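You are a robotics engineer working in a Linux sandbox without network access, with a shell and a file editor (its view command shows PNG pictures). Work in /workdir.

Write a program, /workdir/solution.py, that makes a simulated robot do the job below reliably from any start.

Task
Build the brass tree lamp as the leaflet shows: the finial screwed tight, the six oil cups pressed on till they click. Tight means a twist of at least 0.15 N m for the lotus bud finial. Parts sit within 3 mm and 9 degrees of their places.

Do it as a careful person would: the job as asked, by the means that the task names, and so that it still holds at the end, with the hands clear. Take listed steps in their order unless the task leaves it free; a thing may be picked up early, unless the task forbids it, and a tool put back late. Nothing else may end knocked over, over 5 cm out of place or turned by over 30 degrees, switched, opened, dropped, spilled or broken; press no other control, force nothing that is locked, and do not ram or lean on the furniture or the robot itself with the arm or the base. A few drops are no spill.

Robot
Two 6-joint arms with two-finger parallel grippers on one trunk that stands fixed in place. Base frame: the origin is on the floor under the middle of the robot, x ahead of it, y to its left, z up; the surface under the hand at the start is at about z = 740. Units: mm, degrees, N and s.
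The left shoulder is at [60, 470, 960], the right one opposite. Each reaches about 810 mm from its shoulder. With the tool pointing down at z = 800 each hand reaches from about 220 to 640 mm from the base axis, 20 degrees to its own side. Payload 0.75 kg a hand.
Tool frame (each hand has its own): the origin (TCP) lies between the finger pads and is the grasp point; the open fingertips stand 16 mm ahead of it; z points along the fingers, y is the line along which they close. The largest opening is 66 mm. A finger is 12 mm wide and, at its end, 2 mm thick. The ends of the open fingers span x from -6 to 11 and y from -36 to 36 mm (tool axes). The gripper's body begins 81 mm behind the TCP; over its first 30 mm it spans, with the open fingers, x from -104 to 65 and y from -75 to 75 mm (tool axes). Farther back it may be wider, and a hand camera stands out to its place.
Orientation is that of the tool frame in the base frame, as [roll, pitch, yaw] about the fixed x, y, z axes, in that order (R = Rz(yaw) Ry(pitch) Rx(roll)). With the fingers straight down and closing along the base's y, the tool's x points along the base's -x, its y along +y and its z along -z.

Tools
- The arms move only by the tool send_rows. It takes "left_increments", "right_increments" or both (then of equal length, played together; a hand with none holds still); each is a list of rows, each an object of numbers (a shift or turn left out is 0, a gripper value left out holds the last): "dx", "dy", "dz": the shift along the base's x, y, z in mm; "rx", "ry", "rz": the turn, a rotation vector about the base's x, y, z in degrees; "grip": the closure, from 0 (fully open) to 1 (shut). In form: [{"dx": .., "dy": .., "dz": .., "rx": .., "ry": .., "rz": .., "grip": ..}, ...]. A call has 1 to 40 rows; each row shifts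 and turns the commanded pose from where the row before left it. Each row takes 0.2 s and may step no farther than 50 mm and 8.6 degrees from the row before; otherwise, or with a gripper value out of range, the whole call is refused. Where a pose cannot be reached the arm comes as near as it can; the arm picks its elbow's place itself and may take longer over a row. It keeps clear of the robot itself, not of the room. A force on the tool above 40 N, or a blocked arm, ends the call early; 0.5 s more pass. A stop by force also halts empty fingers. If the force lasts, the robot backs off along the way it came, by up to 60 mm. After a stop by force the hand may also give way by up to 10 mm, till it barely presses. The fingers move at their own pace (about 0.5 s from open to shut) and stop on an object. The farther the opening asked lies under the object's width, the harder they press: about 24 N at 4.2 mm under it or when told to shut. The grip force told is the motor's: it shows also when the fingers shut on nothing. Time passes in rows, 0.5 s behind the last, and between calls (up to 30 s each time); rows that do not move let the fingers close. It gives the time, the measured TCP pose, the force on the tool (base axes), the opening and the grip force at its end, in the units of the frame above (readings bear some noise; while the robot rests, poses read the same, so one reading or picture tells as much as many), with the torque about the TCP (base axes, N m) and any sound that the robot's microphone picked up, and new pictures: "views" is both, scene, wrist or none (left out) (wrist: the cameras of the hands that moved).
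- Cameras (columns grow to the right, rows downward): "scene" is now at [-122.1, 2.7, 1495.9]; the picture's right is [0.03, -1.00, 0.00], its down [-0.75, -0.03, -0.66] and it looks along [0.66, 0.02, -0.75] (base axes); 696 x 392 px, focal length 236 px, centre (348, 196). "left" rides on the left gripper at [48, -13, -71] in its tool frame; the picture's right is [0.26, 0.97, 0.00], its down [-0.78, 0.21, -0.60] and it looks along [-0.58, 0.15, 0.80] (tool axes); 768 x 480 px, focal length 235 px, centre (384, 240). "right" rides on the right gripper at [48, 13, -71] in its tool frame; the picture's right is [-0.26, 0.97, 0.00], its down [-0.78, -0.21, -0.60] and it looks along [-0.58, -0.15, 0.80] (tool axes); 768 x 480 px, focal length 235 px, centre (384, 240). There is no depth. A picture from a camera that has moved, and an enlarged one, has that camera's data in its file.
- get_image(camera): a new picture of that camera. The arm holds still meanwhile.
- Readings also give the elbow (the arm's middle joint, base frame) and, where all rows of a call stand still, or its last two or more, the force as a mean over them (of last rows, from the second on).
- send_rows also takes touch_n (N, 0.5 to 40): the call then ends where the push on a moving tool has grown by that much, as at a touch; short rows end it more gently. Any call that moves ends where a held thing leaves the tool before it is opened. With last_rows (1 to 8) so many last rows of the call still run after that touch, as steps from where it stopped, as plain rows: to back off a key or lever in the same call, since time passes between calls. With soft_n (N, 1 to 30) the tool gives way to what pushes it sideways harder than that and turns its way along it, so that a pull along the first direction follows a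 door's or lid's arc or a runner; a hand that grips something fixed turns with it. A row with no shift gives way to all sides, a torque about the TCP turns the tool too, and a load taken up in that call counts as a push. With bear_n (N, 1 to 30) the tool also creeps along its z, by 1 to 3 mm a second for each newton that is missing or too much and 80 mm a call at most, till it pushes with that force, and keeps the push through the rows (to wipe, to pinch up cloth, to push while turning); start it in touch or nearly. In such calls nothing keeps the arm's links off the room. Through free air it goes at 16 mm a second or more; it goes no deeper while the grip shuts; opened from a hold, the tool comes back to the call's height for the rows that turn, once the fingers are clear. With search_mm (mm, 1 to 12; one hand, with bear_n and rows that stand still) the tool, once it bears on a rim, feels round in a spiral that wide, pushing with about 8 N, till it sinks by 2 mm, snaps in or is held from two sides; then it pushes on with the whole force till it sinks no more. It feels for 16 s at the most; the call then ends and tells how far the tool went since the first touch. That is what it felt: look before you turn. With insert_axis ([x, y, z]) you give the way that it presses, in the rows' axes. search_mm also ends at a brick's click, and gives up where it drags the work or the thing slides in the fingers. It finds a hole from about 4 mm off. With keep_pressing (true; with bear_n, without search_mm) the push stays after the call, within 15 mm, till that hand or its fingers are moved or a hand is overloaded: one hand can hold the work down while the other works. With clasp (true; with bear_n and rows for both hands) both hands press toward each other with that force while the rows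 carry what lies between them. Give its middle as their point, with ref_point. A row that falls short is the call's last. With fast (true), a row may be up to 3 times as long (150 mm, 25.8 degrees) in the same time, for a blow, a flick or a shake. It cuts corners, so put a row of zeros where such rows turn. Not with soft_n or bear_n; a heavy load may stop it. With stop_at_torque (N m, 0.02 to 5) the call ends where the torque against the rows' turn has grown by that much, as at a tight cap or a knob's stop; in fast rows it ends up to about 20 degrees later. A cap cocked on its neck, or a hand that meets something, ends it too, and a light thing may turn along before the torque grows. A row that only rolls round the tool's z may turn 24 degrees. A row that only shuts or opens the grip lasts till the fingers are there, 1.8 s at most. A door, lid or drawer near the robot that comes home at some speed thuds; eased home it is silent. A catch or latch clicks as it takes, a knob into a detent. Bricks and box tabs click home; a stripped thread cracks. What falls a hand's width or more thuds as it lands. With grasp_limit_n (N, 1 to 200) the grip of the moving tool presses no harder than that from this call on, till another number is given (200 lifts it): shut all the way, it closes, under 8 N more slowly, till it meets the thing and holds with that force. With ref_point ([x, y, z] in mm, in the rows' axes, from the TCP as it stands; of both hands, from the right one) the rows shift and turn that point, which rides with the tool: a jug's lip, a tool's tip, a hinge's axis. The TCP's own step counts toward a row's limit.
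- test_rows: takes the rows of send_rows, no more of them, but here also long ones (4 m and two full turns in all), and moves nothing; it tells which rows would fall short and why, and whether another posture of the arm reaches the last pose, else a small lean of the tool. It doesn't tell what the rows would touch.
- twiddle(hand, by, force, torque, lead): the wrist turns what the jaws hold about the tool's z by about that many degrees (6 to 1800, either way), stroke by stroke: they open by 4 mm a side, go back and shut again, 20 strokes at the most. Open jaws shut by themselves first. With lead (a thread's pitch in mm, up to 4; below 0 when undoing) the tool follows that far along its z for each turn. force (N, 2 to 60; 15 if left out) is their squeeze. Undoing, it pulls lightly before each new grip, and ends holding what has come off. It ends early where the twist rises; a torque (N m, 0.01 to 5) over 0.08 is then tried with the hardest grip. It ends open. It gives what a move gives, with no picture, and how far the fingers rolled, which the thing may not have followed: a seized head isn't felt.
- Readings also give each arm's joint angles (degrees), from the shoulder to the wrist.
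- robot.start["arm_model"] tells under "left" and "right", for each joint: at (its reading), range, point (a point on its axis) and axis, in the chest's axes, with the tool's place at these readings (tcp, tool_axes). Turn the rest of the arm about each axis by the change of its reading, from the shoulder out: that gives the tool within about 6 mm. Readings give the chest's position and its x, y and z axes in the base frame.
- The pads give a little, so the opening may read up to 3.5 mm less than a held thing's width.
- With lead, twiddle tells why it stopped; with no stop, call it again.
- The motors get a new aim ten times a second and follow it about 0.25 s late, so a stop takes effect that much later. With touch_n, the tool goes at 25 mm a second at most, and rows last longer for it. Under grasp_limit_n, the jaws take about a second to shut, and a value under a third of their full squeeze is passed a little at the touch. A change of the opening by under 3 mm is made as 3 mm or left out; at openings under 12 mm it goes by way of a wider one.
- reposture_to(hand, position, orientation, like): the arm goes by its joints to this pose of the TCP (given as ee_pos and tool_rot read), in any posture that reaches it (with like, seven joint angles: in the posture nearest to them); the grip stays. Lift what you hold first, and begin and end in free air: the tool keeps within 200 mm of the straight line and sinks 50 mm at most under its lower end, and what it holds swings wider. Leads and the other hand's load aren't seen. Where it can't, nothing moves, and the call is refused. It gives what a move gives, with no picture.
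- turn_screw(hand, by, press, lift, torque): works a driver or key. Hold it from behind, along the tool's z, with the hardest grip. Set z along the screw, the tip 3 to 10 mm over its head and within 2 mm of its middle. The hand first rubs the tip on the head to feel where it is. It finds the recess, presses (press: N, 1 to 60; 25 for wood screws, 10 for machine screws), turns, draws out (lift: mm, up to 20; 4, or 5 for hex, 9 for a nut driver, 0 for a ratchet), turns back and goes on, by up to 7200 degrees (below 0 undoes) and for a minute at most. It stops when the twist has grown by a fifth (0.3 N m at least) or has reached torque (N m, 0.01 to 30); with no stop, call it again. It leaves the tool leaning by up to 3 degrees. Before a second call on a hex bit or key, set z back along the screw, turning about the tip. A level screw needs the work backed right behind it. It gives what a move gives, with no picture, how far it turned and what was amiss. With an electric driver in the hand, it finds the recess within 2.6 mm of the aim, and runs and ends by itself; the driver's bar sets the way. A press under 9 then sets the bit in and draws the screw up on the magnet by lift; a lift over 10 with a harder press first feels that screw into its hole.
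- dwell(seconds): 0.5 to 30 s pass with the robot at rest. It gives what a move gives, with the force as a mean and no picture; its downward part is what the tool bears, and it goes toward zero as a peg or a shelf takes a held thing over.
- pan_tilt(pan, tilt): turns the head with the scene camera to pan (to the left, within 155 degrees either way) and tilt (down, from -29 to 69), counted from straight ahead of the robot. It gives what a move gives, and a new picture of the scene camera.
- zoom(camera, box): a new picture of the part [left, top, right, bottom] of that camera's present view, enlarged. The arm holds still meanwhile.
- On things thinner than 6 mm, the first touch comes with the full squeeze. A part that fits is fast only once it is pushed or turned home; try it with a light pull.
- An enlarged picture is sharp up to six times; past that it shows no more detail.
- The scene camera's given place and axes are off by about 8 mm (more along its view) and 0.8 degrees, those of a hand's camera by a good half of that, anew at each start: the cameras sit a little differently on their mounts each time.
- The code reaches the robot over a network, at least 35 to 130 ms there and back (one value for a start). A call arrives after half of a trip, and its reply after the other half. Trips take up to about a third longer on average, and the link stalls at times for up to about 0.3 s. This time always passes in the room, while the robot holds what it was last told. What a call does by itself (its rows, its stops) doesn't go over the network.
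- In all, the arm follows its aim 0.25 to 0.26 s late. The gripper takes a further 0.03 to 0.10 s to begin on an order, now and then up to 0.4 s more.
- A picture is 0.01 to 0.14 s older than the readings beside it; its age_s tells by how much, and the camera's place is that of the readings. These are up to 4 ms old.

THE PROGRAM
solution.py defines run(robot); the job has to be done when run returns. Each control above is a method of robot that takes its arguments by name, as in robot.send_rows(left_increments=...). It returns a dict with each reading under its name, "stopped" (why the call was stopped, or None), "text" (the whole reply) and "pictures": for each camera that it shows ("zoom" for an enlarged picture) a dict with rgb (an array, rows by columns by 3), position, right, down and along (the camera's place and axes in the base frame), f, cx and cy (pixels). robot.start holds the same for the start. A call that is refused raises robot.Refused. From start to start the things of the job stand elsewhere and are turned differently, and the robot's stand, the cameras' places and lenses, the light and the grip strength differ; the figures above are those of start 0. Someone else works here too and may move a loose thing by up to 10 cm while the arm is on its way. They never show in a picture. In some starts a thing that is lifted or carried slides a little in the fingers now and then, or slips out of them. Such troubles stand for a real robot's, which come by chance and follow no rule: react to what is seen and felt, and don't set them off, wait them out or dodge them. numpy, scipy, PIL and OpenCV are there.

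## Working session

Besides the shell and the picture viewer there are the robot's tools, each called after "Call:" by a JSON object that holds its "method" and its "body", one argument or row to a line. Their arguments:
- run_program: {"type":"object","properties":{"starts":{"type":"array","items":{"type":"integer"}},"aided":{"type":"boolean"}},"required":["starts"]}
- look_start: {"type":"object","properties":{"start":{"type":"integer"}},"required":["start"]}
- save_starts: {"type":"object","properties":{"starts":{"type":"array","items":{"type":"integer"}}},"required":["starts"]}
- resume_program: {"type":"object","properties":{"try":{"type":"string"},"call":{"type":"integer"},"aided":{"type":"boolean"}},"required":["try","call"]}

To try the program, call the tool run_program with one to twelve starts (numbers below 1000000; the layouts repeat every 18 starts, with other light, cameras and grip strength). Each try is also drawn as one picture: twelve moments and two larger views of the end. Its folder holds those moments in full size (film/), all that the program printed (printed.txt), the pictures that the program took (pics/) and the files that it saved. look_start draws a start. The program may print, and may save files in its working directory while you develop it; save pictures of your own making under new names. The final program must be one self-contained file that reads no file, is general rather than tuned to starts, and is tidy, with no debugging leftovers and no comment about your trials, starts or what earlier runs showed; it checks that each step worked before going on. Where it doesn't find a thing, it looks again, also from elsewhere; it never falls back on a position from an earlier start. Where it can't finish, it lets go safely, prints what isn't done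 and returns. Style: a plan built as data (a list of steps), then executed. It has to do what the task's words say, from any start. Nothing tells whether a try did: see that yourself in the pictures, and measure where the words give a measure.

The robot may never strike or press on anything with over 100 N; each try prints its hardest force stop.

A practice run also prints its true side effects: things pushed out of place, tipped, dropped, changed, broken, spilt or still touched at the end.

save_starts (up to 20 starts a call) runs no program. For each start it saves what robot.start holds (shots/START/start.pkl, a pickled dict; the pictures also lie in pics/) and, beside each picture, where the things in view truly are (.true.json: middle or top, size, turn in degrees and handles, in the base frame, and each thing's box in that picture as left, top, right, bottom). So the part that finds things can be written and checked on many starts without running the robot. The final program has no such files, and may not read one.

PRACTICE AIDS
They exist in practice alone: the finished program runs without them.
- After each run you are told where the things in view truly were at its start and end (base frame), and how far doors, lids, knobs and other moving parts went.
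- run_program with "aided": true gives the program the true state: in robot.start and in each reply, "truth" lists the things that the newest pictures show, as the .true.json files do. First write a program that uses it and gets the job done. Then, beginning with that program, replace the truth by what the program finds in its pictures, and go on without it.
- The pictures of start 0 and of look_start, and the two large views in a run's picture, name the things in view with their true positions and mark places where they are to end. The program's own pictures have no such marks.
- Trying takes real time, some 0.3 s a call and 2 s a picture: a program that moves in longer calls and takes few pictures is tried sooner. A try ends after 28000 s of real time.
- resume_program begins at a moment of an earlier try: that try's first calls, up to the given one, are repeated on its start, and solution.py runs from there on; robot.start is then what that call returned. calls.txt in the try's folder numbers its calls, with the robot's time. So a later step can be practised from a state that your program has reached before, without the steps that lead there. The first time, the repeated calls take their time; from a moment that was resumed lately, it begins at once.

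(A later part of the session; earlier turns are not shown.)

```bash
cd /workdir && cat src/i_workshop.py src/j_skills.py
```

```text
# ---------------------------------------------------------------- what is where

STOCK = Counter({"drip plate": 1, "long arm": 1, "middle arm": 1, "short arm": 1, "top bowl": 1,
                 "cup": 6, "bead": 4, "finial": 1})
PARK = (280, 480, 1080, 0, 0)  # poses of the left tool as x, y, z, azimuth, lean; the right one mirrors them
CALIBRATION_POSES = (
    (240, 450, 900, 50, -20), (460, 400, 870, 20, 55), (540, 190, 1040, 45, 45), (430, 180, 1050, 30, -16),
    (400, 180, 1030, -50, 10), (380, 400, 1030, -50, 10), (540, 440, 870, -120, -20), (570, 380, 870, -100, 55),
    (590, 350, 870, -45, 55), (380, 360, 900, -20, 10), (290, 470, 900, -60, 45))


def mirrored(hand, x, y, z, azimuth, lean):
    return pose([x, y * SIDE[hand], z], tool_axes(azimuth * SIDE[hand], lean))


def other(hand):
    return HANDS[1 - HANDS.index(hand)]


class Lamp:
    """The foot, whose x runs square to a face of the rod, and the parts on it, in the foot's frame."""

    def __init__(self, frame):
        self.frame, self.parts = frame, [Thing("foot", np.eye(4))]

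    def placed(self, part):
        return Thing(part.kind, self.frame @ part.frame, part.shape)

    def things(self):
        return [self.placed(part) for part in self.parts + [Thing("rod", np.eye(4), ROD)]]

    def part(self, kind):
        return next(part for part in self.parts if part.kind == kind)

    def peg(self, place):
        """The peg that is nearest to a place."""
        ends = [apply(part.frame, [side * PEG_REACH[part.kind], 0, 16])
                for part in self.parts if part.kind in PEG_REACH for side in (1, -1)]
        return self.placed(Thing("peg", pose(min(ends, key=lambda end: length(end - place)))))

    def column(self):
        """The foot and the round parts on the rod, as one thing."""
        parts = [part for part in self.parts if part.kind in ("foot", "drip plate", "bead", "finial")]
        return Thing("lamp", self.frame, Shape([apply(part.frame, piece) for part in parts
                                                for piece in part.shape.face.pieces], rough=0.3))

    def branches(self):
        return [thing for thing in self.things() if thing.kind in ("top bowl", "cup", *PEG_REACH)]

    @property
    def bare_from(self):
        return max(part.corners()[:, 2].max() for part in self.parts if part.kind != "cup")


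class Workshop:
    """The robot with what it knows of the table, the lamp and what its hands hold."""

    def __init__(self, robot):
        self.rig = Rig(robot)
        self.mat = self.lamp = self.furniture = None
        self.leaflet, self.loose, self.loads, self.homes = [], [], dict.fromkeys(HANDS), {}

    def things(self, but=None):
        return [thing for thing in self.loose + (self.lamp.things() if self.lamp else []) if thing is not but]

    def held(self, hand):
        load = self.loads[hand]
        return Thing(load.kind, self.rig.tool(hand) @ load.frame)

    def missing(self):
        present = self.loose + self.lamp.parts + [load for load in self.loads.values() if load]
        return STOCK - Counter(thing.kind for thing in present)

    # ---- moving about

    def space(self, hand, things, other_at=None):
        return Space(self.rig.arms[hand].chain, hand, things + self.rig.bodies(other(hand), other_at), self.furniture)

    def spaces(self, things):
        """What each arm has to keep clear of while the other one is at its home."""
        return {hand: self.space(hand, things, self.homes[other(hand)]) for hand in HANDS}

    def path(self, hand, q):
        load = self.loads[hand]
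        corners = self.space(hand, self.things()).route(self.rig.joints(hand), q, self.rig.arms[hand].width, load)
        return self.rig.sweep(hand, corners, 0.8 if load else 1.1)

    def posture(self, hand, tool):
        q = self.rig.arms[hand].chain.posture(tool)
        if q is None:
            raise Trouble("a pose is out of reach")
        return q

    def go(self, hand, q):
        if np.abs(q - self.rig.joints(hand)).max() > 2.5:
            self.rig.move({hand: self.path(hand, q)})

    def park(self):
        for hand in sorted(HANDS, key=lambda hand: -SIDE[hand] * self.rig.tool(hand)[1, 3]):
            self.go(hand, self.posture(hand, mirrored(hand, *PARK)))

    def choose_homes(self):
        """Each hand's home is where its camera looks down on the lamp from that arm's side."""
        for hand in HANDS:
            chain, centre = self.rig.arms[hand].chain, self.lamp.frame[:3, 3]
            space, options = Space(chain, hand, self.things(), self.furniture), []
            for swing in range(0, 61, 15):
                azimuth = bearing(centre - chain.shoulder) - SIDE[hand] * swing
                for lean in (25, 35, 45):
                    tool = pose(centre - 270 * heading(azimuth) + Z * 290, tool_axes(azimuth, lean))
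                    cost = space.strain([tool], OPEN, least=30) + abs(wrap(azimuth + 70 * SIDE[hand])) / 40
                    options.append(Option(cost + abs(lean - 40) / 30, hand, tool, 0))
            self.homes[hand] = self.posture(hand, min(options).tool)

    def go_home(self, hand):
        self.go(hand, self.homes[hand])
        if not self.loads[hand] and self.rig.arms[hand].width < OPEN - 4:
            self.rig.grip(hand, OPEN)

    # ---- looking

    def tiles(self):
        """Enlarged pictures of the scene camera that cover the table."""
        return [self.rig.zoom("scene", np.array([[x, y, MAT]]), 150) for x in (650, 370) for y in (430, 0, -430)]

    def close_ups(self, points, margin, cameras=HANDS + ("scene",)):
        """Enlarged pictures of some points from the cameras that can see them."""
        views = []
        for camera in cameras:
            lens = self.rig.lens(camera)
            if not all(lens.hides(point) for point in points):
                views.append(self.rig.zoom(camera, points, margin))
        return [view for view in views if view]

    def blind(self):
        return [Thing("leaflet", np.eye(4), Shape([piece], spacing=15.0)) for piece in self.leaflet]

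    def find_lamp(self, tiles, helpers):
        self.mat = Mat(tiles)
        self.leaflet = find_leaflet(tiles, self.mat)
        self.furniture = Shape([block((0, 1200), (-900, 900), (600, TABLE)), PLATFORM, self.mat.piece] + self.leaflet)
        feet = survey(tiles, helpers, [], Counter(["foot"]), self.mat, self.blind())
        if not feet:
            raise Trouble("the lamp's foot is not to be seen")
        self.lamp = Lamp(pose(feet[0].frame[:3, 3]))

    def set_up(self):
        """Calibrates the arms and cameras on the table, and finds everything on it."""
        rig = self.rig
        rig.move({hand: rig.sweep(hand, [rig.joints(hand) - [0, 9, 0, 0, 0, 0],
                                         self.posture(hand, mirrored(hand, *PARK))]) for hand in HANDS})
        rig.turn_head(0, 50)
        tiles, views = self.tiles(), []
        self.find_lamp(tiles, [])
        for numbers in CALIBRATION_POSES + (PARK,):
            postures = {hand: self.posture(hand, mirrored(hand, *numbers)) for hand in HANDS}
            paths = {hand: self.path(hand, q) for hand, q in postures.items()
                     if self.space(hand, self.things()).gap(q, OPEN) > 25}
            if paths:
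                reply = rig.play(paths, rest=2, views="wrist")
                views += [rig.view(hand, reply["pictures"][hand]) for hand in paths]
        agreeing = rig.calibration.fit(tiles, views)
        if min(agreeing.values()) < 5:
            raise Trouble("the cameras can't be brought to agree")
        self.find_lamp(tiles, views)
        self.loose = survey(tiles, views, self.things(), STOCK, self.mat, self.blind())
        self.choose_homes()
        rig.move({hand: self.path(hand, self.homes[hand]) for hand in HANDS})
        self.check_lamp(np.arange(45, 135, 0.5))

    def refresh(self):
        """Forgets the loose parts that are seen to be gone, and looks for all that are missing."""
        tiles = self.tiles()
        for thing in list(self.loose):
            for tile in sharpest(tiles, thing.middle, 1):
                seen, brass, _ = brass_areas(thing, tile, clear_sight(tile, thing, self.things(but=thing)))
                if seen > 250 and brass < 0.5 * seen:
                    self.loose.remove(thing)
        self.loose += survey(tiles, [], self.things(), self.missing(), self.mat, self.blind())

    def fit_lamp(self, views, yaws=(), more=(), reaches=(5, 3, 2, 1.2)):
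        """Fits the lamp, and more things along with it; yaws: by how much the rod may have turned."""
        lamp, others = self.lamp, self.loose + self.lamp.branches()
        yaw, marks = sight_rod(lamp.frame, lamp.bare_from, views, lamp.branches() + [thing for thing, _ in more],
                               bearing(lamp.frame[:3, 0]) + np.array(yaws if len(yaws) else [0.0]))
        fit = Fit([(lamp.column(), doubt([3, 3, 1], [0.01] * 3))] + list(more), views,
                  others + [Thing("rod", lamp.frame, Shape(ROD.pieces[:1]))] * int(lamp.bare_from < 100), reaches, marks)
        lamp.frame = pose(fit.things[0].frame[:3, 3], lamp.frame[:3, :3] if yaw is None else turn(Z * yaw))
        if DEBUG: print('   lamp',lamp.frame[:3,3],bearing(lamp.frame[:3,0]),[v.camera for v in views],[v.camera for v in marks],fit.found.round(),fit.sought,fit.values.round(1))
        return fit

    def check_lamp(self, yaws=np.arange(-8, 8.1, 0.5)):
        views = self.close_ups(apply(self.lamp.frame, [Z * 10, Z * ROD_TOP]), 45)
        self.fit_lamp(views, yaws, reaches=(8, 5, 3, 2, 1.2))
        return views


# ---------------------------------------------------------------- taking parts up and putting them down

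class Fetch(namedtuple("Fetch", "cost thing take via")):
    """How a part is taken; via: where it is put down to be taken anew, or None."""

    def __lt__(self, other):
        return self.cost < other.cost


def following(tool, old, new):
    """A tool pose, moved along with a part; a round part's spin doesn't count."""
    rotation = turn_between(old.frame, new.frame) if old.kind in PEG_REACH \
        else np.degrees(np.cross(old.frame[:3, 2], new.frame[:3, 2]))
    return shifted(turned(tool, rotation, old.middle), new.middle - old.middle)


def look_closely(shop, thing):
    """Refines where a loose part lies; if it isn't there as believed, takes note of what is seen instead."""
    others = shop.things(but=thing)
    views = shop.close_ups(thing.middle[None], thing.shape.radius + 14)
    if DEBUG: [snap(shop.rig,f'{shop.rig.robot._n}_{v.camera}',v,things=[(thing.kind,thing.frame)]) for v in views]
    fit = rest_fit(thing, views, others, shop.mat)
    if DEBUG: print('   closely',thing.kind,[v.camera for v in views],fit.thing.middle.round(1),(fit.thing.middle-thing.middle).round(1),round(fit.thing.tilt,1),round(fit.support,2),fit.sought,round(fit.merit))
    if fit.support < 0.4:
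        shop.loose.remove(thing)
        raise Trouble(f"the {thing.kind} is not where it was")
    thing.frame = fit.thing.frame


def squared_up(load):
    """A part's pose in the tool's frame, once the pads have centred it between them."""
    axis = load.frame[:3, 2]
    frame = turned(load.frame, np.degrees(np.cross(axis, axis * [1, 0, 1])), load.middle)
    if load.kind in PEG_REACH:
        frame = turned(frame, np.degrees(np.cross(frame[:3, 0], frame[:3, 0] * [1, 0, 1])), load.middle)
    return Thing(load.kind, shifted(frame, -Y * apply(frame, Z * GRIPS[load.kind].height)[1]))


def check_grip(shop, hand):
    load = shop.loads[hand]
    if not -5 < shop.rig.arms[hand].width - GRIPS[load.kind].width < 3:
        raise Trouble(f"the {load.kind} is not properly in the fingers")


def take(shop, thing, option):
    rig, hand, tool, believed = shop.rig, option.hand, option.tool, Thing(thing.kind, thing.frame)
    shop.go_home(other(hand))
    shop.go(hand, shop.posture(hand, backed(tool, STANDOFF)))
    rig.grip(hand, GRIPS[thing.kind].opening)
    for far in (STANDOFF, 18):
        rig.settle(hand, backed(tool, far), 3.0)
        look_closely(shop, thing)
        tool = following(option.tool, believed, thing)
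    rig.settle(hand, backed(tool, 7), 1.5)
    rig.settle(hand, tool, 1.0)
    shop.loose.remove(thing)
    shop.loads[hand] = squared_up(Thing(thing.kind, inverse(rig.tool(hand)) @ thing.frame))
    rig.grip(hand, 0)
    if DEBUG: print('   gripped',rig.arms[hand].width,(inverse(rig.tool(hand)) @ thing.frame-shop.loads[hand].frame)[:3,3])
    check_grip(shop, hand)
    rig.slide(hand, shifted(tool, Z * 20), 6.0, rest=0)
    rig.slide(hand, shifted(backed(tool, STANDOFF), Z * 10))
    check_grip(shop, hand)


def free_places(shop, kind, rest, others, hands):
    """Poses in which a part can be left on the mat; those with room round them and in easy reach come first."""
    mat, shape = shop.mat, SHAPES[kind]
    taken = KDTree(np.concatenate([thing.points() for thing in others + shop.blind()])[:, :2])
    yaws = range(0, 180, 20) if kind in PEG_REACH else range(0, 360, 30) if rest else [0]
    spots = table_points(15.0, MAT).reshape(-1, 3)
    spots = spots[(mat.inset(spots) > 30) & (taken.query(spots[:, :2])[0] > 45)]
    reach = np.max([np.linalg.norm((spots - shop.rig.arms[hand].chain.shoulder)[:, :2], axis=1) for hand in hands], axis=0)
    places, overhang = [], 0.7 * PEG_REACH.get(kind, 0)
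    for yaw in yaws:
        axes = turn(Z * yaw) @ turn(Y * rest)
        flat = ((shape.corners - shape.middle) @ axes.T)[:, :2]
        outlines = spots[:, None, :2] + flat[np.unique((flat / 8).round(), axis=0, return_index=True)[1]]
        room = np.minimum(taken.query(outlines)[0].min(axis=1), 3 * (mat.inset(outlines).min(axis=1) + overhang))
        merit = np.minimum(room, 60) - np.maximum(np.abs(reach - 480) - 60, 0) / 4
        places += [(worth, yaw, spot, axes) for worth, gap, spot in zip(merit, room, spots) if gap > 14]
    given = []
    for _, yaw, spot, axes in sorted(places, key=lambda place: -place[0]):
        if all(yaw != other_yaw or length(spot - other_spot) > 50 for other_yaw, other_spot in given):
            given.append((yaw, spot))
            yield Thing(kind, mat.lay(shape, spot, axes))


def best_few(options):
    """Keys of each hand's least awkward options, at leans that differ."""
    keys = []
    for hand, lean in sorted(options, key=options.get):
        others = [other_lean for other_hand, other_lean in keys if other_hand == hand]
        if len(others) < 4 and all(abs(lean - other_lean) >= 15 for other_lean in others):
            keys.append((hand, lean))
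    return keys


def relay(shop, spaces, thing, rest, takes, goals):
    """A way to put a part down so that it can be taken up again with one of the goals' grasps."""
    takes = {(hand, lean): option for (hand, lean), option in takes.items() if abs(abs(lean) - rest) < 65}
    firsts, seconds, found = best_few(takes), best_few(goals), []
    hands = {hand for hand, _ in firsts[:1] + seconds[:1]}
    places = free_places(shop, thing.kind, rest, shop.things(but=thing), hands) if firsts and seconds else []
    for place in islice(places, 90):
        gets = table_options(spaces, place, seconds, [0])
        puts = table_options(spaces, place, firsts, [0]) if gets else {}
        onward = min([gets[key].cost + goals[key].cost for key in gets], default=0)
        found += [min(Fetch(takes[key].cost + puts[key].cost + onward, thing, takes[key], place)
                      for key in puts)] if puts else []
        if len(found) == 5:
            break
    return min(found, default=None)


def choose(shop, seat):
    """Which loose part of the seat's kind to take, how, and where to put it down if it has to be taken anew."""
    every = [(hand, lean) for hand in HANDS for lean in leans(seat.kind)]
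    seats = seat_options(shop.spaces(shop.lamp.things()), seat, every)
    candidates = []
    for thing in sorted((thing for thing in shop.loose if thing.kind == seat.kind),
                        key=lambda thing: length(thing.middle - seat.frame[:3, 3])):
        spaces = shop.spaces(shop.things(but=thing))
        takes = table_options(spaces, thing, seats)
        if DEBUG: print('  choose',thing.kind,thing.middle.round(),{k[0][0]+str(k[1]):(round(takes[k].cost,1),round(seats[k].cost,1),round(seats[k].above)) for k in takes})
        if takes:
            return min(Fetch(takes[key].cost + 1.5 * seats[key].cost, thing, takes[key], None) for key in takes)
        candidates.append((thing, spaces))
    upright = {key: Option(abs(key[1]) / 30, key[0], None, 0) for key in every if 30 <= key[1] <= 60}
    for thing, spaces in candidates:
        takes = table_options(spaces, thing, every)
        lying = SHAPES[thing.kind].rests[1][0]
        for rest, goals in [(0, seats)] + [(lying, seats), (lying, upright)] * (thing.tilt > 45):
            fetch = relay(shop, spaces, thing, rest, takes, goals)
            if fetch:
                if DEBUG: print('  relay',thing.kind,thing.middle.round(),fetch.take.hand,round(fetch.cost,1),fetch.via.middle.round(),round(fetch.via.tilt),round(bearing(fetch.via.frame[:3,0])))
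                return fetch
    raise Trouble(f"no {seat.kind} can be brought to its place")


def put_down(shop, hand, places):
    """Leaves the held part at the first of some places that the hand can get to."""
    rig, load = shop.rig, shop.loads[hand]
    space, opening = shop.space(hand, shop.things()), GRIPS[load.kind].opening
    for place in places:
        option = min(Option(space.strain([backed(tool, far) for far in (0, 18, STANDOFF)], opening, least=3), hand, tool, 0)
                     for tool in (frame @ inverse(load.frame) for frame in alike(place)))
        if option.cost < np.inf:
            break
    else:
        raise Trouble(f"there is no place to put the {load.kind} down")
    shop.go(hand, shop.posture(hand, shifted(backed(option.tool, STANDOFF), Z * 5)))
    rig.slide(hand, shifted(option.tool, Z * 20))
    rig.settle(hand, shifted(option.tool, Z * 6), 2.0)
    check_grip(shop, hand)
    rig.slide(hand, shifted(option.tool, -Z), 3.0, touching=True, rest=2)
    shop.loose.append(Thing(load.kind, shop.mat.lay(load.shape, shop.held(hand).middle, place.frame[:3, :3])))
    shop.loads[hand] = None
    rig.grip(hand, opening)
    rig.slide(hand, backed(option.tool, STANDOFF))


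def fetch(shop, seat):
    """Returns the hand that holds a part for the seat, after as many changes of grasp as that takes."""
    for _ in range(4):
        shop.refresh()
        plan = choose(shop, seat)
        take(shop, plan.thing, plan.take)
        if not plan.via:
            return plan.take.hand
        put_down(shop, plan.take.hand, [plan.via])
        shop.go_home(plan.take.hand)
    raise Trouble(f"no grasp of the {seat.kind} suits its place")
```

```bash
cd /workdir && cat src/k_assembly.py; cat dev/devtools.py dev/exp7.py dev/resume.txt
```

```text
# ---------------------------------------------------------------- putting parts on the lamp

def plan_seating(shop, hand, seat):
    """The best way to seat the part as the hand now holds it."""
    space, load = shop.space(hand, shop.things()), shop.loads[hand]
    option = min(seat_option(space, seat, frame @ inverse(load.frame)) for frame in seat.frames())
    if option.cost == np.inf:
        raise Trouble(f"the {seat.kind} can't be seated as it is held")
    return option


def load_doubt(shop, hand):
    """The pads keep a part centred and square; it may have slid and pivoted between them."""
    return doubt([2.0, 0.7, 2.0], [0.5, 2.5, 0.5], shop.rig.tool(hand)[:3, :3])


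def sight_load_on_rod(shop, hand):
    """Measures how the held part stands to the rod."""
    held = shop.held(hand)
    views = shop.close_ups(np.array([held.middle, apply(shop.lamp.frame, Z * (ROD_TOP - 60))]),
                           min(held.shape.radius, 70) + 5)
    if DEBUG: [snap(shop.rig,f'{shop.rig.robot._n}_{v.camera}',v,things=[(held.kind,held.frame)]) for v in views]
    fit = shop.fit_lamp(views, more=[(held, load_doubt(shop, hand))], reaches=(4, 2.5, 1.5, 1.0))
    if DEBUG: print('   load',held.kind,round(fit.support,2),np.sqrt(np.diag(fit.covariance))[:12].round(1))
    shop.loads[hand] = Thing(held.kind, inverse(shop.rig.tool(hand)) @ fit.thing.frame)


def thread(shop, step):
    """Fetches a part and lowers it down the rod."""
    rig, height = shop.rig, step.place[2]
    seat = Seat(step.kind, shop.lamp.frame @ pose(step.place, turn(Z * step.yaw)),
                ROD_TOP - height, max(ROD_SHOULDER - 25 - height, 0))
    hand = fetch(shop, seat)
    option = plan_seating(shop, hand, seat)
    place = inverse(shop.lamp.frame) @ option.tool @ shop.loads[hand].frame

    def tool_at(height):
        return shifted(shop.lamp.frame @ place @ inverse(shop.loads[hand].frame), Z * height)

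    shop.go(hand, shop.posture(hand, tool_at(seat.rise + HOVER)))
    for height in (HOVER - 4, 3):
        rig.settle(hand, tool_at(seat.rise + height), 1.5 if height > 3 else 0.7)
        check_grip(shop, hand)
        sight_load_on_rod(shop, hand)
    rig.settle(hand, tool_at(seat.rise + 1), 0.7)
    last = option.above + 1 if step.kind != "finial" else -2
    for height in [seat.rise - 10, seat.rise - 22] + list(np.arange(seat.rise - 40, last + 11, -35)) + [last]:
        if height >= last:
            lag = rig.slide(hand, tool_at(height), 4.0 if height > seat.rise - 45 else 9.0, touching=True, rest=2)[2]
            if DEBUG: tell(rig,'foot',seat.kind.split()[0] if seat.kind in PEG_REACH else seat.kind)
            if lag > 14:
                raise Trouble(f"the {seat.kind} sticks on the rod")
    rig.grip(hand, GRIPS[seat.kind].opening)
    shop.lamp.parts.append(Thing(seat.kind, place))
    shop.loads[hand] = None
    rig.slide(hand, withdrawn(rig.tool(hand)))
    shop.go_home(hand)


# ---------------------------------------------------------------- steadying the lamp

STEADY_OPENING, STEADY_PUSH = 50, 14


def fingertips_at(point, azimuth, lean):
    """The tool's pose with the lowest corners of the fingertips at a point."""
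    axes = tool_axes(azimuth, lean)
    return pose(point - axes @ [np.clip(4 - lean / 2, -1, 9), 0, 16], axes)


def drawn_back(tool, distance):
    return shifted(tool, -distance * tool[:3, 2])


def plan_steadying(shop, hand, busy, azimuths):
    """A way to rest two fingertips on the foot, clear of the postures that the other arm is busy in."""
    things = [thing for thing in shop.things() if thing.kind != "foot"]
    space = Space(shop.rig.arms[hand].chain, hand,
                  things + [body for q in busy for body in shop.rig.bodies(other(hand), q)], shop.furniture)
    tools = [fingertips_at(shop.lamp.frame[:3, 3] - 48 * heading(azimuth) + Z * 10, azimuth, lean)
             for azimuth in azimuths for lean in (-45, 25, 35, 42)]
    return min(Option(space.strain([drawn_back(tool, far) for far in (0, 20, 45)], STEADY_OPENING), hand, tool, 0)
               for tool in tools)


@contextmanager
def steadied(shop, option):
    """Meanwhile one hand presses the foot down on the mat, so that the lamp neither tips nor turns."""
    rig, hand, tool = shop.rig, option.hand, option.tool
    if option.cost == np.inf:
        yield
        return
    rig.grip(hand, STEADY_OPENING)
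    shop.go(hand, shop.posture(hand, drawn_back(tool, 45)))
    rig.settle(hand, drawn_back(tool, 20), 2.0)
    rig.settle(hand, drawn_back(tool, 6))
    rig.slide(hand, shifted(tool, -2 * Z), 2.0, touching=True)
    rig.move({hand: [rig.joints(hand)]}, push=STEADY_PUSH, rest=2)
    if DEBUG: print('  steady',hand,shop.posture(hand,tool),(rig.tool(hand)-tool)[:3,3],rig.call('send_rows',**{other(hand)+'_increments':[{'dx':0.}]})[hand+'_force'])
    try:
        yield
    finally:
        rig.move({hand: [rig.joints(hand)]}, touching=True)
        rig.slide(hand, drawn_back(tool, 45), 8.0)


# ---------------------------------------------------------------- screwing the finial on

STROKE_STEP, PITCH = 7.5, 1.0
LIGHT_GRIP, FULL_GRIP, TIGHT = 10, 200, 0.2


def plan_strokes(space, frame):
    """Cost and tool poses of the best stroke in which the fingers swing clockwise round the finial."""
    opening, count, candidates = GRIPS["finial"].opening, round(360 / STROKE_STEP), []
    for lean in (40, 50, 60):
        tools = [frame @ pose(rotation=turn(-Z * STROKE_STEP * step)) @ hold("finial", lean) for step in range(count)]
        costs = [space.strain([tool], opening) for tool in tools]
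        candidates += [(max((costs * 2)[first:first + size]) + (14 - size) / 3, (tools * 2)[first:first + size])
                       for first in range(count) for size in (14, 11, 8)]
    return next((candidate for candidate in sorted(candidates, key=lambda candidate: candidate[0])
                 if candidate[0] == np.inf or space.strain(candidate[1], opening) < np.inf))


def stroke(shop, hand, tools, height, squeeze, **options):
    """Turns the finial by one stroke and swings back; returns whether the twist ended the stroke."""
    rig, grip = shop.rig, GRIPS["finial"]
    rig.settle(hand, shifted(tools[0], Z * height), 1.0, 3)
    if abs(rig.grip(hand, 0, grasp_limit_n=squeeze) - grip.width) > 3:
        raise Trouble("the finial is not properly in the fingers")
    reply = rig.play({hand: [shop.posture(hand, shifted(tool, Z * (height - 1.5))) for tool in tools[1:]]},
                     touching=True, **options)
    if DEBUG: fin(rig,extra=(round(height,1),squeeze,reply[hand+'_gripper_force'],(rig.tool(hand)-tools[-1])[:3,3].round(1),reply.get('heard'),reply['stopped'] and reply['stopped'][:60]))
    rig.grip(hand, grip.opening, grasp_limit_n=FULL_GRIP)
    reached = np.argmin([length(turn_between(rig.tool(hand), tool)) for tool in tools])
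    rig.move({hand: [shop.posture(hand, shifted(tool, Z * height)) for tool in tools[reached::-1]]})
    return "torque" in (reply["stopped"] or "")


def tighten(shop, step):
    """Runs the finial down with a light grip, then turns it with the full grip till its twist stops the hand."""
    rig, finial = shop.rig, shop.lamp.part("finial")
    shop.check_lamp()
    spaces, plans = shop.spaces([thing for thing in shop.things() if thing.kind != "finial"]), []
    for hand in HANDS:
        cost, tools = plan_strokes(spaces[hand], shop.lamp.frame @ pose(step.place))
        if cost < np.inf:
            busy = [shop.posture(hand, tool) for tool in (tools[0], tools[len(tools) // 2], tools[-1])]
            steadying = plan_steadying(shop, other(hand), busy, range(0, 360, 10))
            plans.append((cost + min(steadying.cost, 30) / 3, hand, tools, steadying))
    if not plans:
        raise Trouble("neither hand can swing round the finial")
    _, hand, tools, steadying = min(plans, key=lambda plan: plan[0])
    height, advance = finial.frame[2, 3] - step.place[2], 0.93 * PITCH * STROKE_STEP * (len(tools) - 1) / 360
    if DEBUG: print('  tighten',[(p[0],p[1],len(p[2]),p[3].cost) for p in plans],height)
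    with steadied(shop, steadying):
        rig.grip(hand, GRIPS["finial"].opening)
        shop.go(hand, shop.posture(hand, withdrawn(shifted(tools[0], Z * height))))
        while height > 0:
            stroke(shop, hand, tools, height, LIGHT_GRIP)
            height -= advance
            finial.frame = pose(step.place + Z * max(height, 0))
        tight = any(stroke(shop, hand, tools, 0, FULL_GRIP, stop_at_torque=TIGHT) for _ in range(12))
        if DEBUG: [stroke(shop, hand, tools, 0, FULL_GRIP, stop_at_torque=t) for t in (.2,.25,.3,.35,.4)]
        for _ in range(2):  # the hand recoils from a stop, so the last strokes run on till the pads slip
            stroke(shop, hand, tools, 0, FULL_GRIP)
        rig.slide(hand, withdrawn(tools[0]))
    shop.go_home(hand)
    shop.go_home(other(hand))
    if not tight:
        raise Trouble("the finial does not come tight")


# ---------------------------------------------------------------- pressing the cups on

PEG_HEIGHT, RIM_HEIGHT, RIM_OPENING = 9.0, 30.0, 31.5


def sight_load_on_peg(shop, hand, peg):
    """Measures how the held cup stands to its peg."""
    held = shop.held(hand)
    views = shop.close_ups(np.array([held.middle, peg.middle]), 24)
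    if DEBUG: [snap(shop.rig,f'{shop.rig.robot._n}_{v.camera}',v,things=[('peg',peg.frame),('cup',held.frame)]) for v in views]
    others = [thing for thing in shop.things() if thing.shape.distances(apply(inverse(thing.frame), [peg.middle])).min() > 6]
    fit = Fit([(peg, doubt([3, 3, 1], [0.01] * 3)), (held, load_doubt(shop, hand))], views, others, (5, 3, 2, 1.2, 1))
    if DEBUG: print('  sight',[v.camera for v in views],fit.found.round(),fit.sought,fit.values[:12].round(1),np.sqrt(np.diag(fit.covariance))[:12].round(1))
    peg.frame = fit.things[0].frame
    shop.loads[hand] = Thing(held.kind, inverse(shop.rig.tool(hand)) @ fit.thing.frame)


def set_on_peg(shop, step):
    """Fetches a cup and sets it on its peg."""
    rig, peg = shop.rig, shop.lamp.peg(step.place)
    seat = Seat("cup", peg.frame, PEG_HEIGHT, 0)
    hand = fetch(shop, seat)
    option = plan_seating(shop, hand, seat)
    axes = (option.tool @ shop.loads[hand].frame)[:3, :3]

    def tool_at(height):
        return pose(peg.frame[:3, 3] + Z * height, axes) @ inverse(shop.loads[hand].frame)

    shop.go(hand, shop.posture(hand, tool_at(seat.rise + HOVER)))
    for height in (HOVER - 4, 4):
        rig.settle(hand, tool_at(seat.rise + height), 1.5 if height > 4 else 0.7)
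        check_grip(shop, hand)
        sight_load_on_peg(shop, hand, peg)
    rig.settle(hand, tool_at(seat.rise + 1.5), 0.7)
    for height in (6, 2, -1, -4):
        stands = height + rig.slide(hand, tool_at(height), 1.5, touching=True, rest=2)[2]
        if DEBUG: cupt(rig,peg.middle,(height,(shop.held(hand).frame-peg.frame)[:3,3].round(1)))
        if stands < 3:
            break
    else:
        raise Trouble("the cup does not go on its peg")
    rig.grip(hand, GRIPS["cup"].opening)
    shop.lamp.parts.append(Thing("cup", inverse(shop.lamp.frame) @ peg.frame))
    shop.loads[hand] = None
    rig.slide(hand, withdrawn(rig.tool(hand)))


def plan_pressing(shop, cup):
    """The most upright way to rest two fingertips on the rim of a cup."""
    spaces = shop.spaces([thing for thing in shop.things() if length(thing.middle - cup.middle) > 1])
    rim, best = apply(cup.frame, Z * RIM_HEIGHT), Option(np.inf, None, None, 0)
    for lean in (0, 15, -15, 30, -30, 45, -45, 55, -60, 62, -70):
        for hand in HANDS if abs(lean) / 30 + 0.6 < best.cost else ():
            for tool in (fingertips_at(rim, azimuth, lean) for azimuth in range(0, 360, 5)):
                cost = spaces[hand].strain([tool, shifted(tool, Z * 14)], RIM_OPENING)
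                best = min(best, Option(cost + abs(lean) / 30, hand, tool, 0))
    if best.cost == np.inf:
        raise Trouble("no hand can get at the cup's rim")
    return best


def press_home(shop, step):
    """Presses a cup down by its rim, rocking it through the upright, till it clicks."""
    rig, cup = shop.rig, shop.lamp.placed(shop.lamp.parts[-1])
    _, hand, tool, _ = plan_pressing(shop, cup)
    if DEBUG: print('  press',hand,_,angle(-tool[:3,2],Z),shop.posture(hand,tool))
    shop.go_home(other(hand))
    rig.grip(hand, RIM_OPENING)
    shop.go(hand, shop.posture(hand, shifted(tool, Z * 14)))
    rig.settle(hand, shifted(tool, Z * 9), 1.5)
    rig.settle(hand, shifted(tool, Z * 3), 0.7)
    rig.slide(hand, shifted(tool, -2 * Z), 1.5, touching=True)
    if DEBUG: save_shop(shop,f'R{len(shop.lamp.parts)}')
    ahead, rig.heard = np.cross(tool[:3, 1], Z), ""
    rocking = [dict(zip(ROW_KEYS, (ahead * shift).tolist())) for shift in [0] * 6 + [-0.75] * 3 + [0.75] * 6 + [-0.75] * 3]
    for force in (10, 13, 16, 20, 24):
        reply = rig.call("send_rows", **{hand + "_increments": rocking}, bear_n=force, insert_axis=[0, 0, -1])
        if DEBUG: cupt(rig,cup.middle,(force,(rig.tool(hand)-tool)[:3,3].round(1),reply[hand+'_force'],rig.heard,reply['stopped']))
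        if "snap" in rig.heard or rig.tool(hand)[2, 3] < tool[2, 3] - 6:
            break
    if DEBUG: a=rig.arms[hand];print('  lead',a.command-a.q+a.sag_and_friction(a.q)[0])
    rig.slide(hand, shifted(tool, Z * 16), 6.0)
    shop.go_home(hand)
    if "snap" not in rig.heard:
        raise Trouble("the cup does not click")


# ---------------------------------------------------------------- the plan

# place: of the part's underside in the lamp's frame, whose x points to the robot's left
Step = namedtuple("Step", "skill kind place yaw", defaults=(0,))
CUP_PLACES = ((0, -79.5, 134), (55.5, 0, 176), (-55.5, 0, 176), (0, 79.5, 134), (103.5, 0, 92), (-103.5, 0, 92))
PLAN = [
    Step(thread, "drip plate", (0, 0, 32)),
    Step(thread, "bead", (0, 0, 50)),
    Step(thread, "long arm", (0, 0, 76)),
    Step(thread, "bead", (0, 0, 92)),
    Step(thread, "middle arm", (0, 0, 118), yaw=90),
    Step(thread, "bead", (0, 0, 134)),
    Step(thread, "short arm", (0, 0, 160)),
    Step(thread, "bead", (0, 0, 176)),
    Step(thread, "top bowl", (0, 0, 202)),
    Step(thread, "finial", (0, 0, 224)),
    Step(tighten, "finial", (0, 0, 218)),
    *(Step(skill, "cup", place) for place in CUP_PLACES for skill in (set_on_peg, press_home)),
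]
import sys,os,pickle,time,json,traceback
sys.path.insert(0,'/workdir/dev')
from proxy import Proxy
np.set_printoptions(precision=2,suppress=True,linewidth=200)
START=int(os.getcwd().split('start')[-1].split('_')[0])
_log=open('log.txt','w');_print=print
def print(*a,**k): _print(*a,**k,file=_log,flush=True)
def cached_rig(robot):
    rig=Rig(Proxy(robot));rig.calibration.joints,rig.calibration.mounts=pickle.load(open(f'/workdir/runs/007_start{START}/cal.pkl','rb'));return rig
def snap(rig,name,view,**kw):
    if view is not None: pickle.dump(dict({k:x for k,x in view.__dict__.items() if k not in('robot','brass')},qs={h:rig.joints(h) for h in HANDS},tools={h:rig.tool(h) for h in HANDS},widths={h:rig.arms[h].width for h in HANDS},**kw),open(f'v_{name}.pkl','wb'))
    else: print('no view',name)
    return view
def go(rig,pace=1,**goals):
    r=rig.play({h:rig.sweep(h,[rig.arms[h].chain.solutions(t)[0] for t in (T if isinstance(T,list) else [T])],pace) for h,T in goals.items()})
    if r['stopped']: print('STOPPED',r['stopped'])
    return r
def P(x,y,z,az,lean,roll=0): return pose([x,y,z],tool_axes(az,lean)@turn(Z*roll))
def true_things():
    T={}
    for c in ['scene','left','right']:
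        for t in json.load(open(f'/workdir/shots/{START%18}/pics/000_{c}.true.json'))['things']: T[(t['name'],tuple(t['centre']))]=t
    return list(T.values())
def tell(rig,*names):
    r=rig.call('get_image',camera='scene');T=r.get('truth') or []
    if isinstance(T,dict): T=T.get('things') or T.get('scene') or T
    out=[t for t in T if any(n in t['name'] for n in names)]
    print('  truth',[(t['name'][-9:],t['centre'],t['yaw'],t['tilt']) for t in out if 'foot' in t['name'] or t['centre'][2]>770]);return out
def brief(r): return {k:v for k,v in r.items() if k not in('pictures','text','truth') and not any(s in k for s in('joint','elbow','chest','head','ee_pos','tool_rot','time_s')) and v is not None}
def qs(rig,h,T): return rig.arms[h].chain.solutions(T)[0].round()
def where(rig,name,near):
    T=[t for t in rig.call('get_image',camera='scene')['truth'] if name in t['name']];return min(T,key=lambda t:length(np.subtract(t['centre'],near)))
DEBUG=1
def dump(shop,name='shop'):
    r=shop.rig.robot;shop.rig.robot=None
    class Pk(pickle.Pickler):
        def persistent_id(s,o):
            if isinstance(o,type) and o.__module__==Shape.__module__: return 'c:'+o.__name__
            if isinstance(o,Shape):
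                for k,v in SHAPES.items():
                    if v is o: return 's:'+k
    with open(name+'.pkl','wb') as f: Pk(f).dump(shop)
    shop.rig.robot=r
def undump(fn):
    class U(pickle.Unpickler):
        def persistent_load(s,p): return globals()[p[2:]] if p[0]=='c' else SHAPES[p[2:]]
    return U(open(fn,'rb')).load()
def resume(robot):
    rs=open('/workdir/dev/resume.txt').read().split()
    shop=undump(f'/workdir/runs/{rs[0]}/shop{rs[1]}.pkl');shop.rig.robot=Proxy(robot);shop.rig.robot._n=shop.n
    for a in shop.rig.arms.values(): a.command=a.q-a.sag_and_friction(a.q)[0]
    return shop
def save_shop(shop,name): shop.n=shop.rig.robot._n;dump(shop,f'shop{name}');print('SAVED',name,'call',shop.n,'cpu',round(time.process_time()))
def fin(rig,name='finial',extra=''):
    r=rig.call('get_image',camera='scene');T=r.get('truth') or []
    print('  truth',[{k:v for k,v in t.items() if k not in('size','box','name','foot_top_z')} for t in T if (name in t['name'] and t['centre'][2]>800) or 'foot' in t['name']],extra)
def cupt(rig,near,extra):
    T=rig.call('get_image',camera='scene').get('truth') or []
    c=[t for t in T if 'cup' in t['name'] and length(np.subtract(t['centre'],near))<50];f=[t for t in T if 'foot' in t['name']]
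    print('  T',[(t['centre'],t['tilt']) for t in c+f],extra)
def run(robot):
    rs=open('/workdir/dev/resume.txt').read().split()
    if rs:
        shop=undump(f'/workdir/runs/{rs[0]}/shop{rs[1]}.pkl');shop.rig.robot=Proxy(robot);first=int(rs[1]);shop.rig.robot._n=shop.n
    else:
        shop=Workshop(Proxy(robot));shop.set_up();first=0
        pickle.dump((shop.rig.calibration.joints,shop.rig.calibration.mounts),open('cal.pkl','wb'))
    for i,step in list(enumerate(PLAN))[first:]:
        shop.n=shop.rig.robot._n;dump(shop,f'shop{i}');print('STEP',i,step.skill.__name__,step.kind,'call',shop.rig.robot._n,'cpu',round(time.process_time()))
        for attempt in range(5):
            try:
                step.skill(shop,step);break
            except Trouble as t:
                print('TROUBLE',t)
                if any(shop.loads.values()) or 'where it was' not in str(t): return
                shop.park()
        else: return
    shop.n=shop.rig.robot._n;dump(shop,f'shop{i+1}');print('END call',shop.rig.robot._n)
019_start5 9
```

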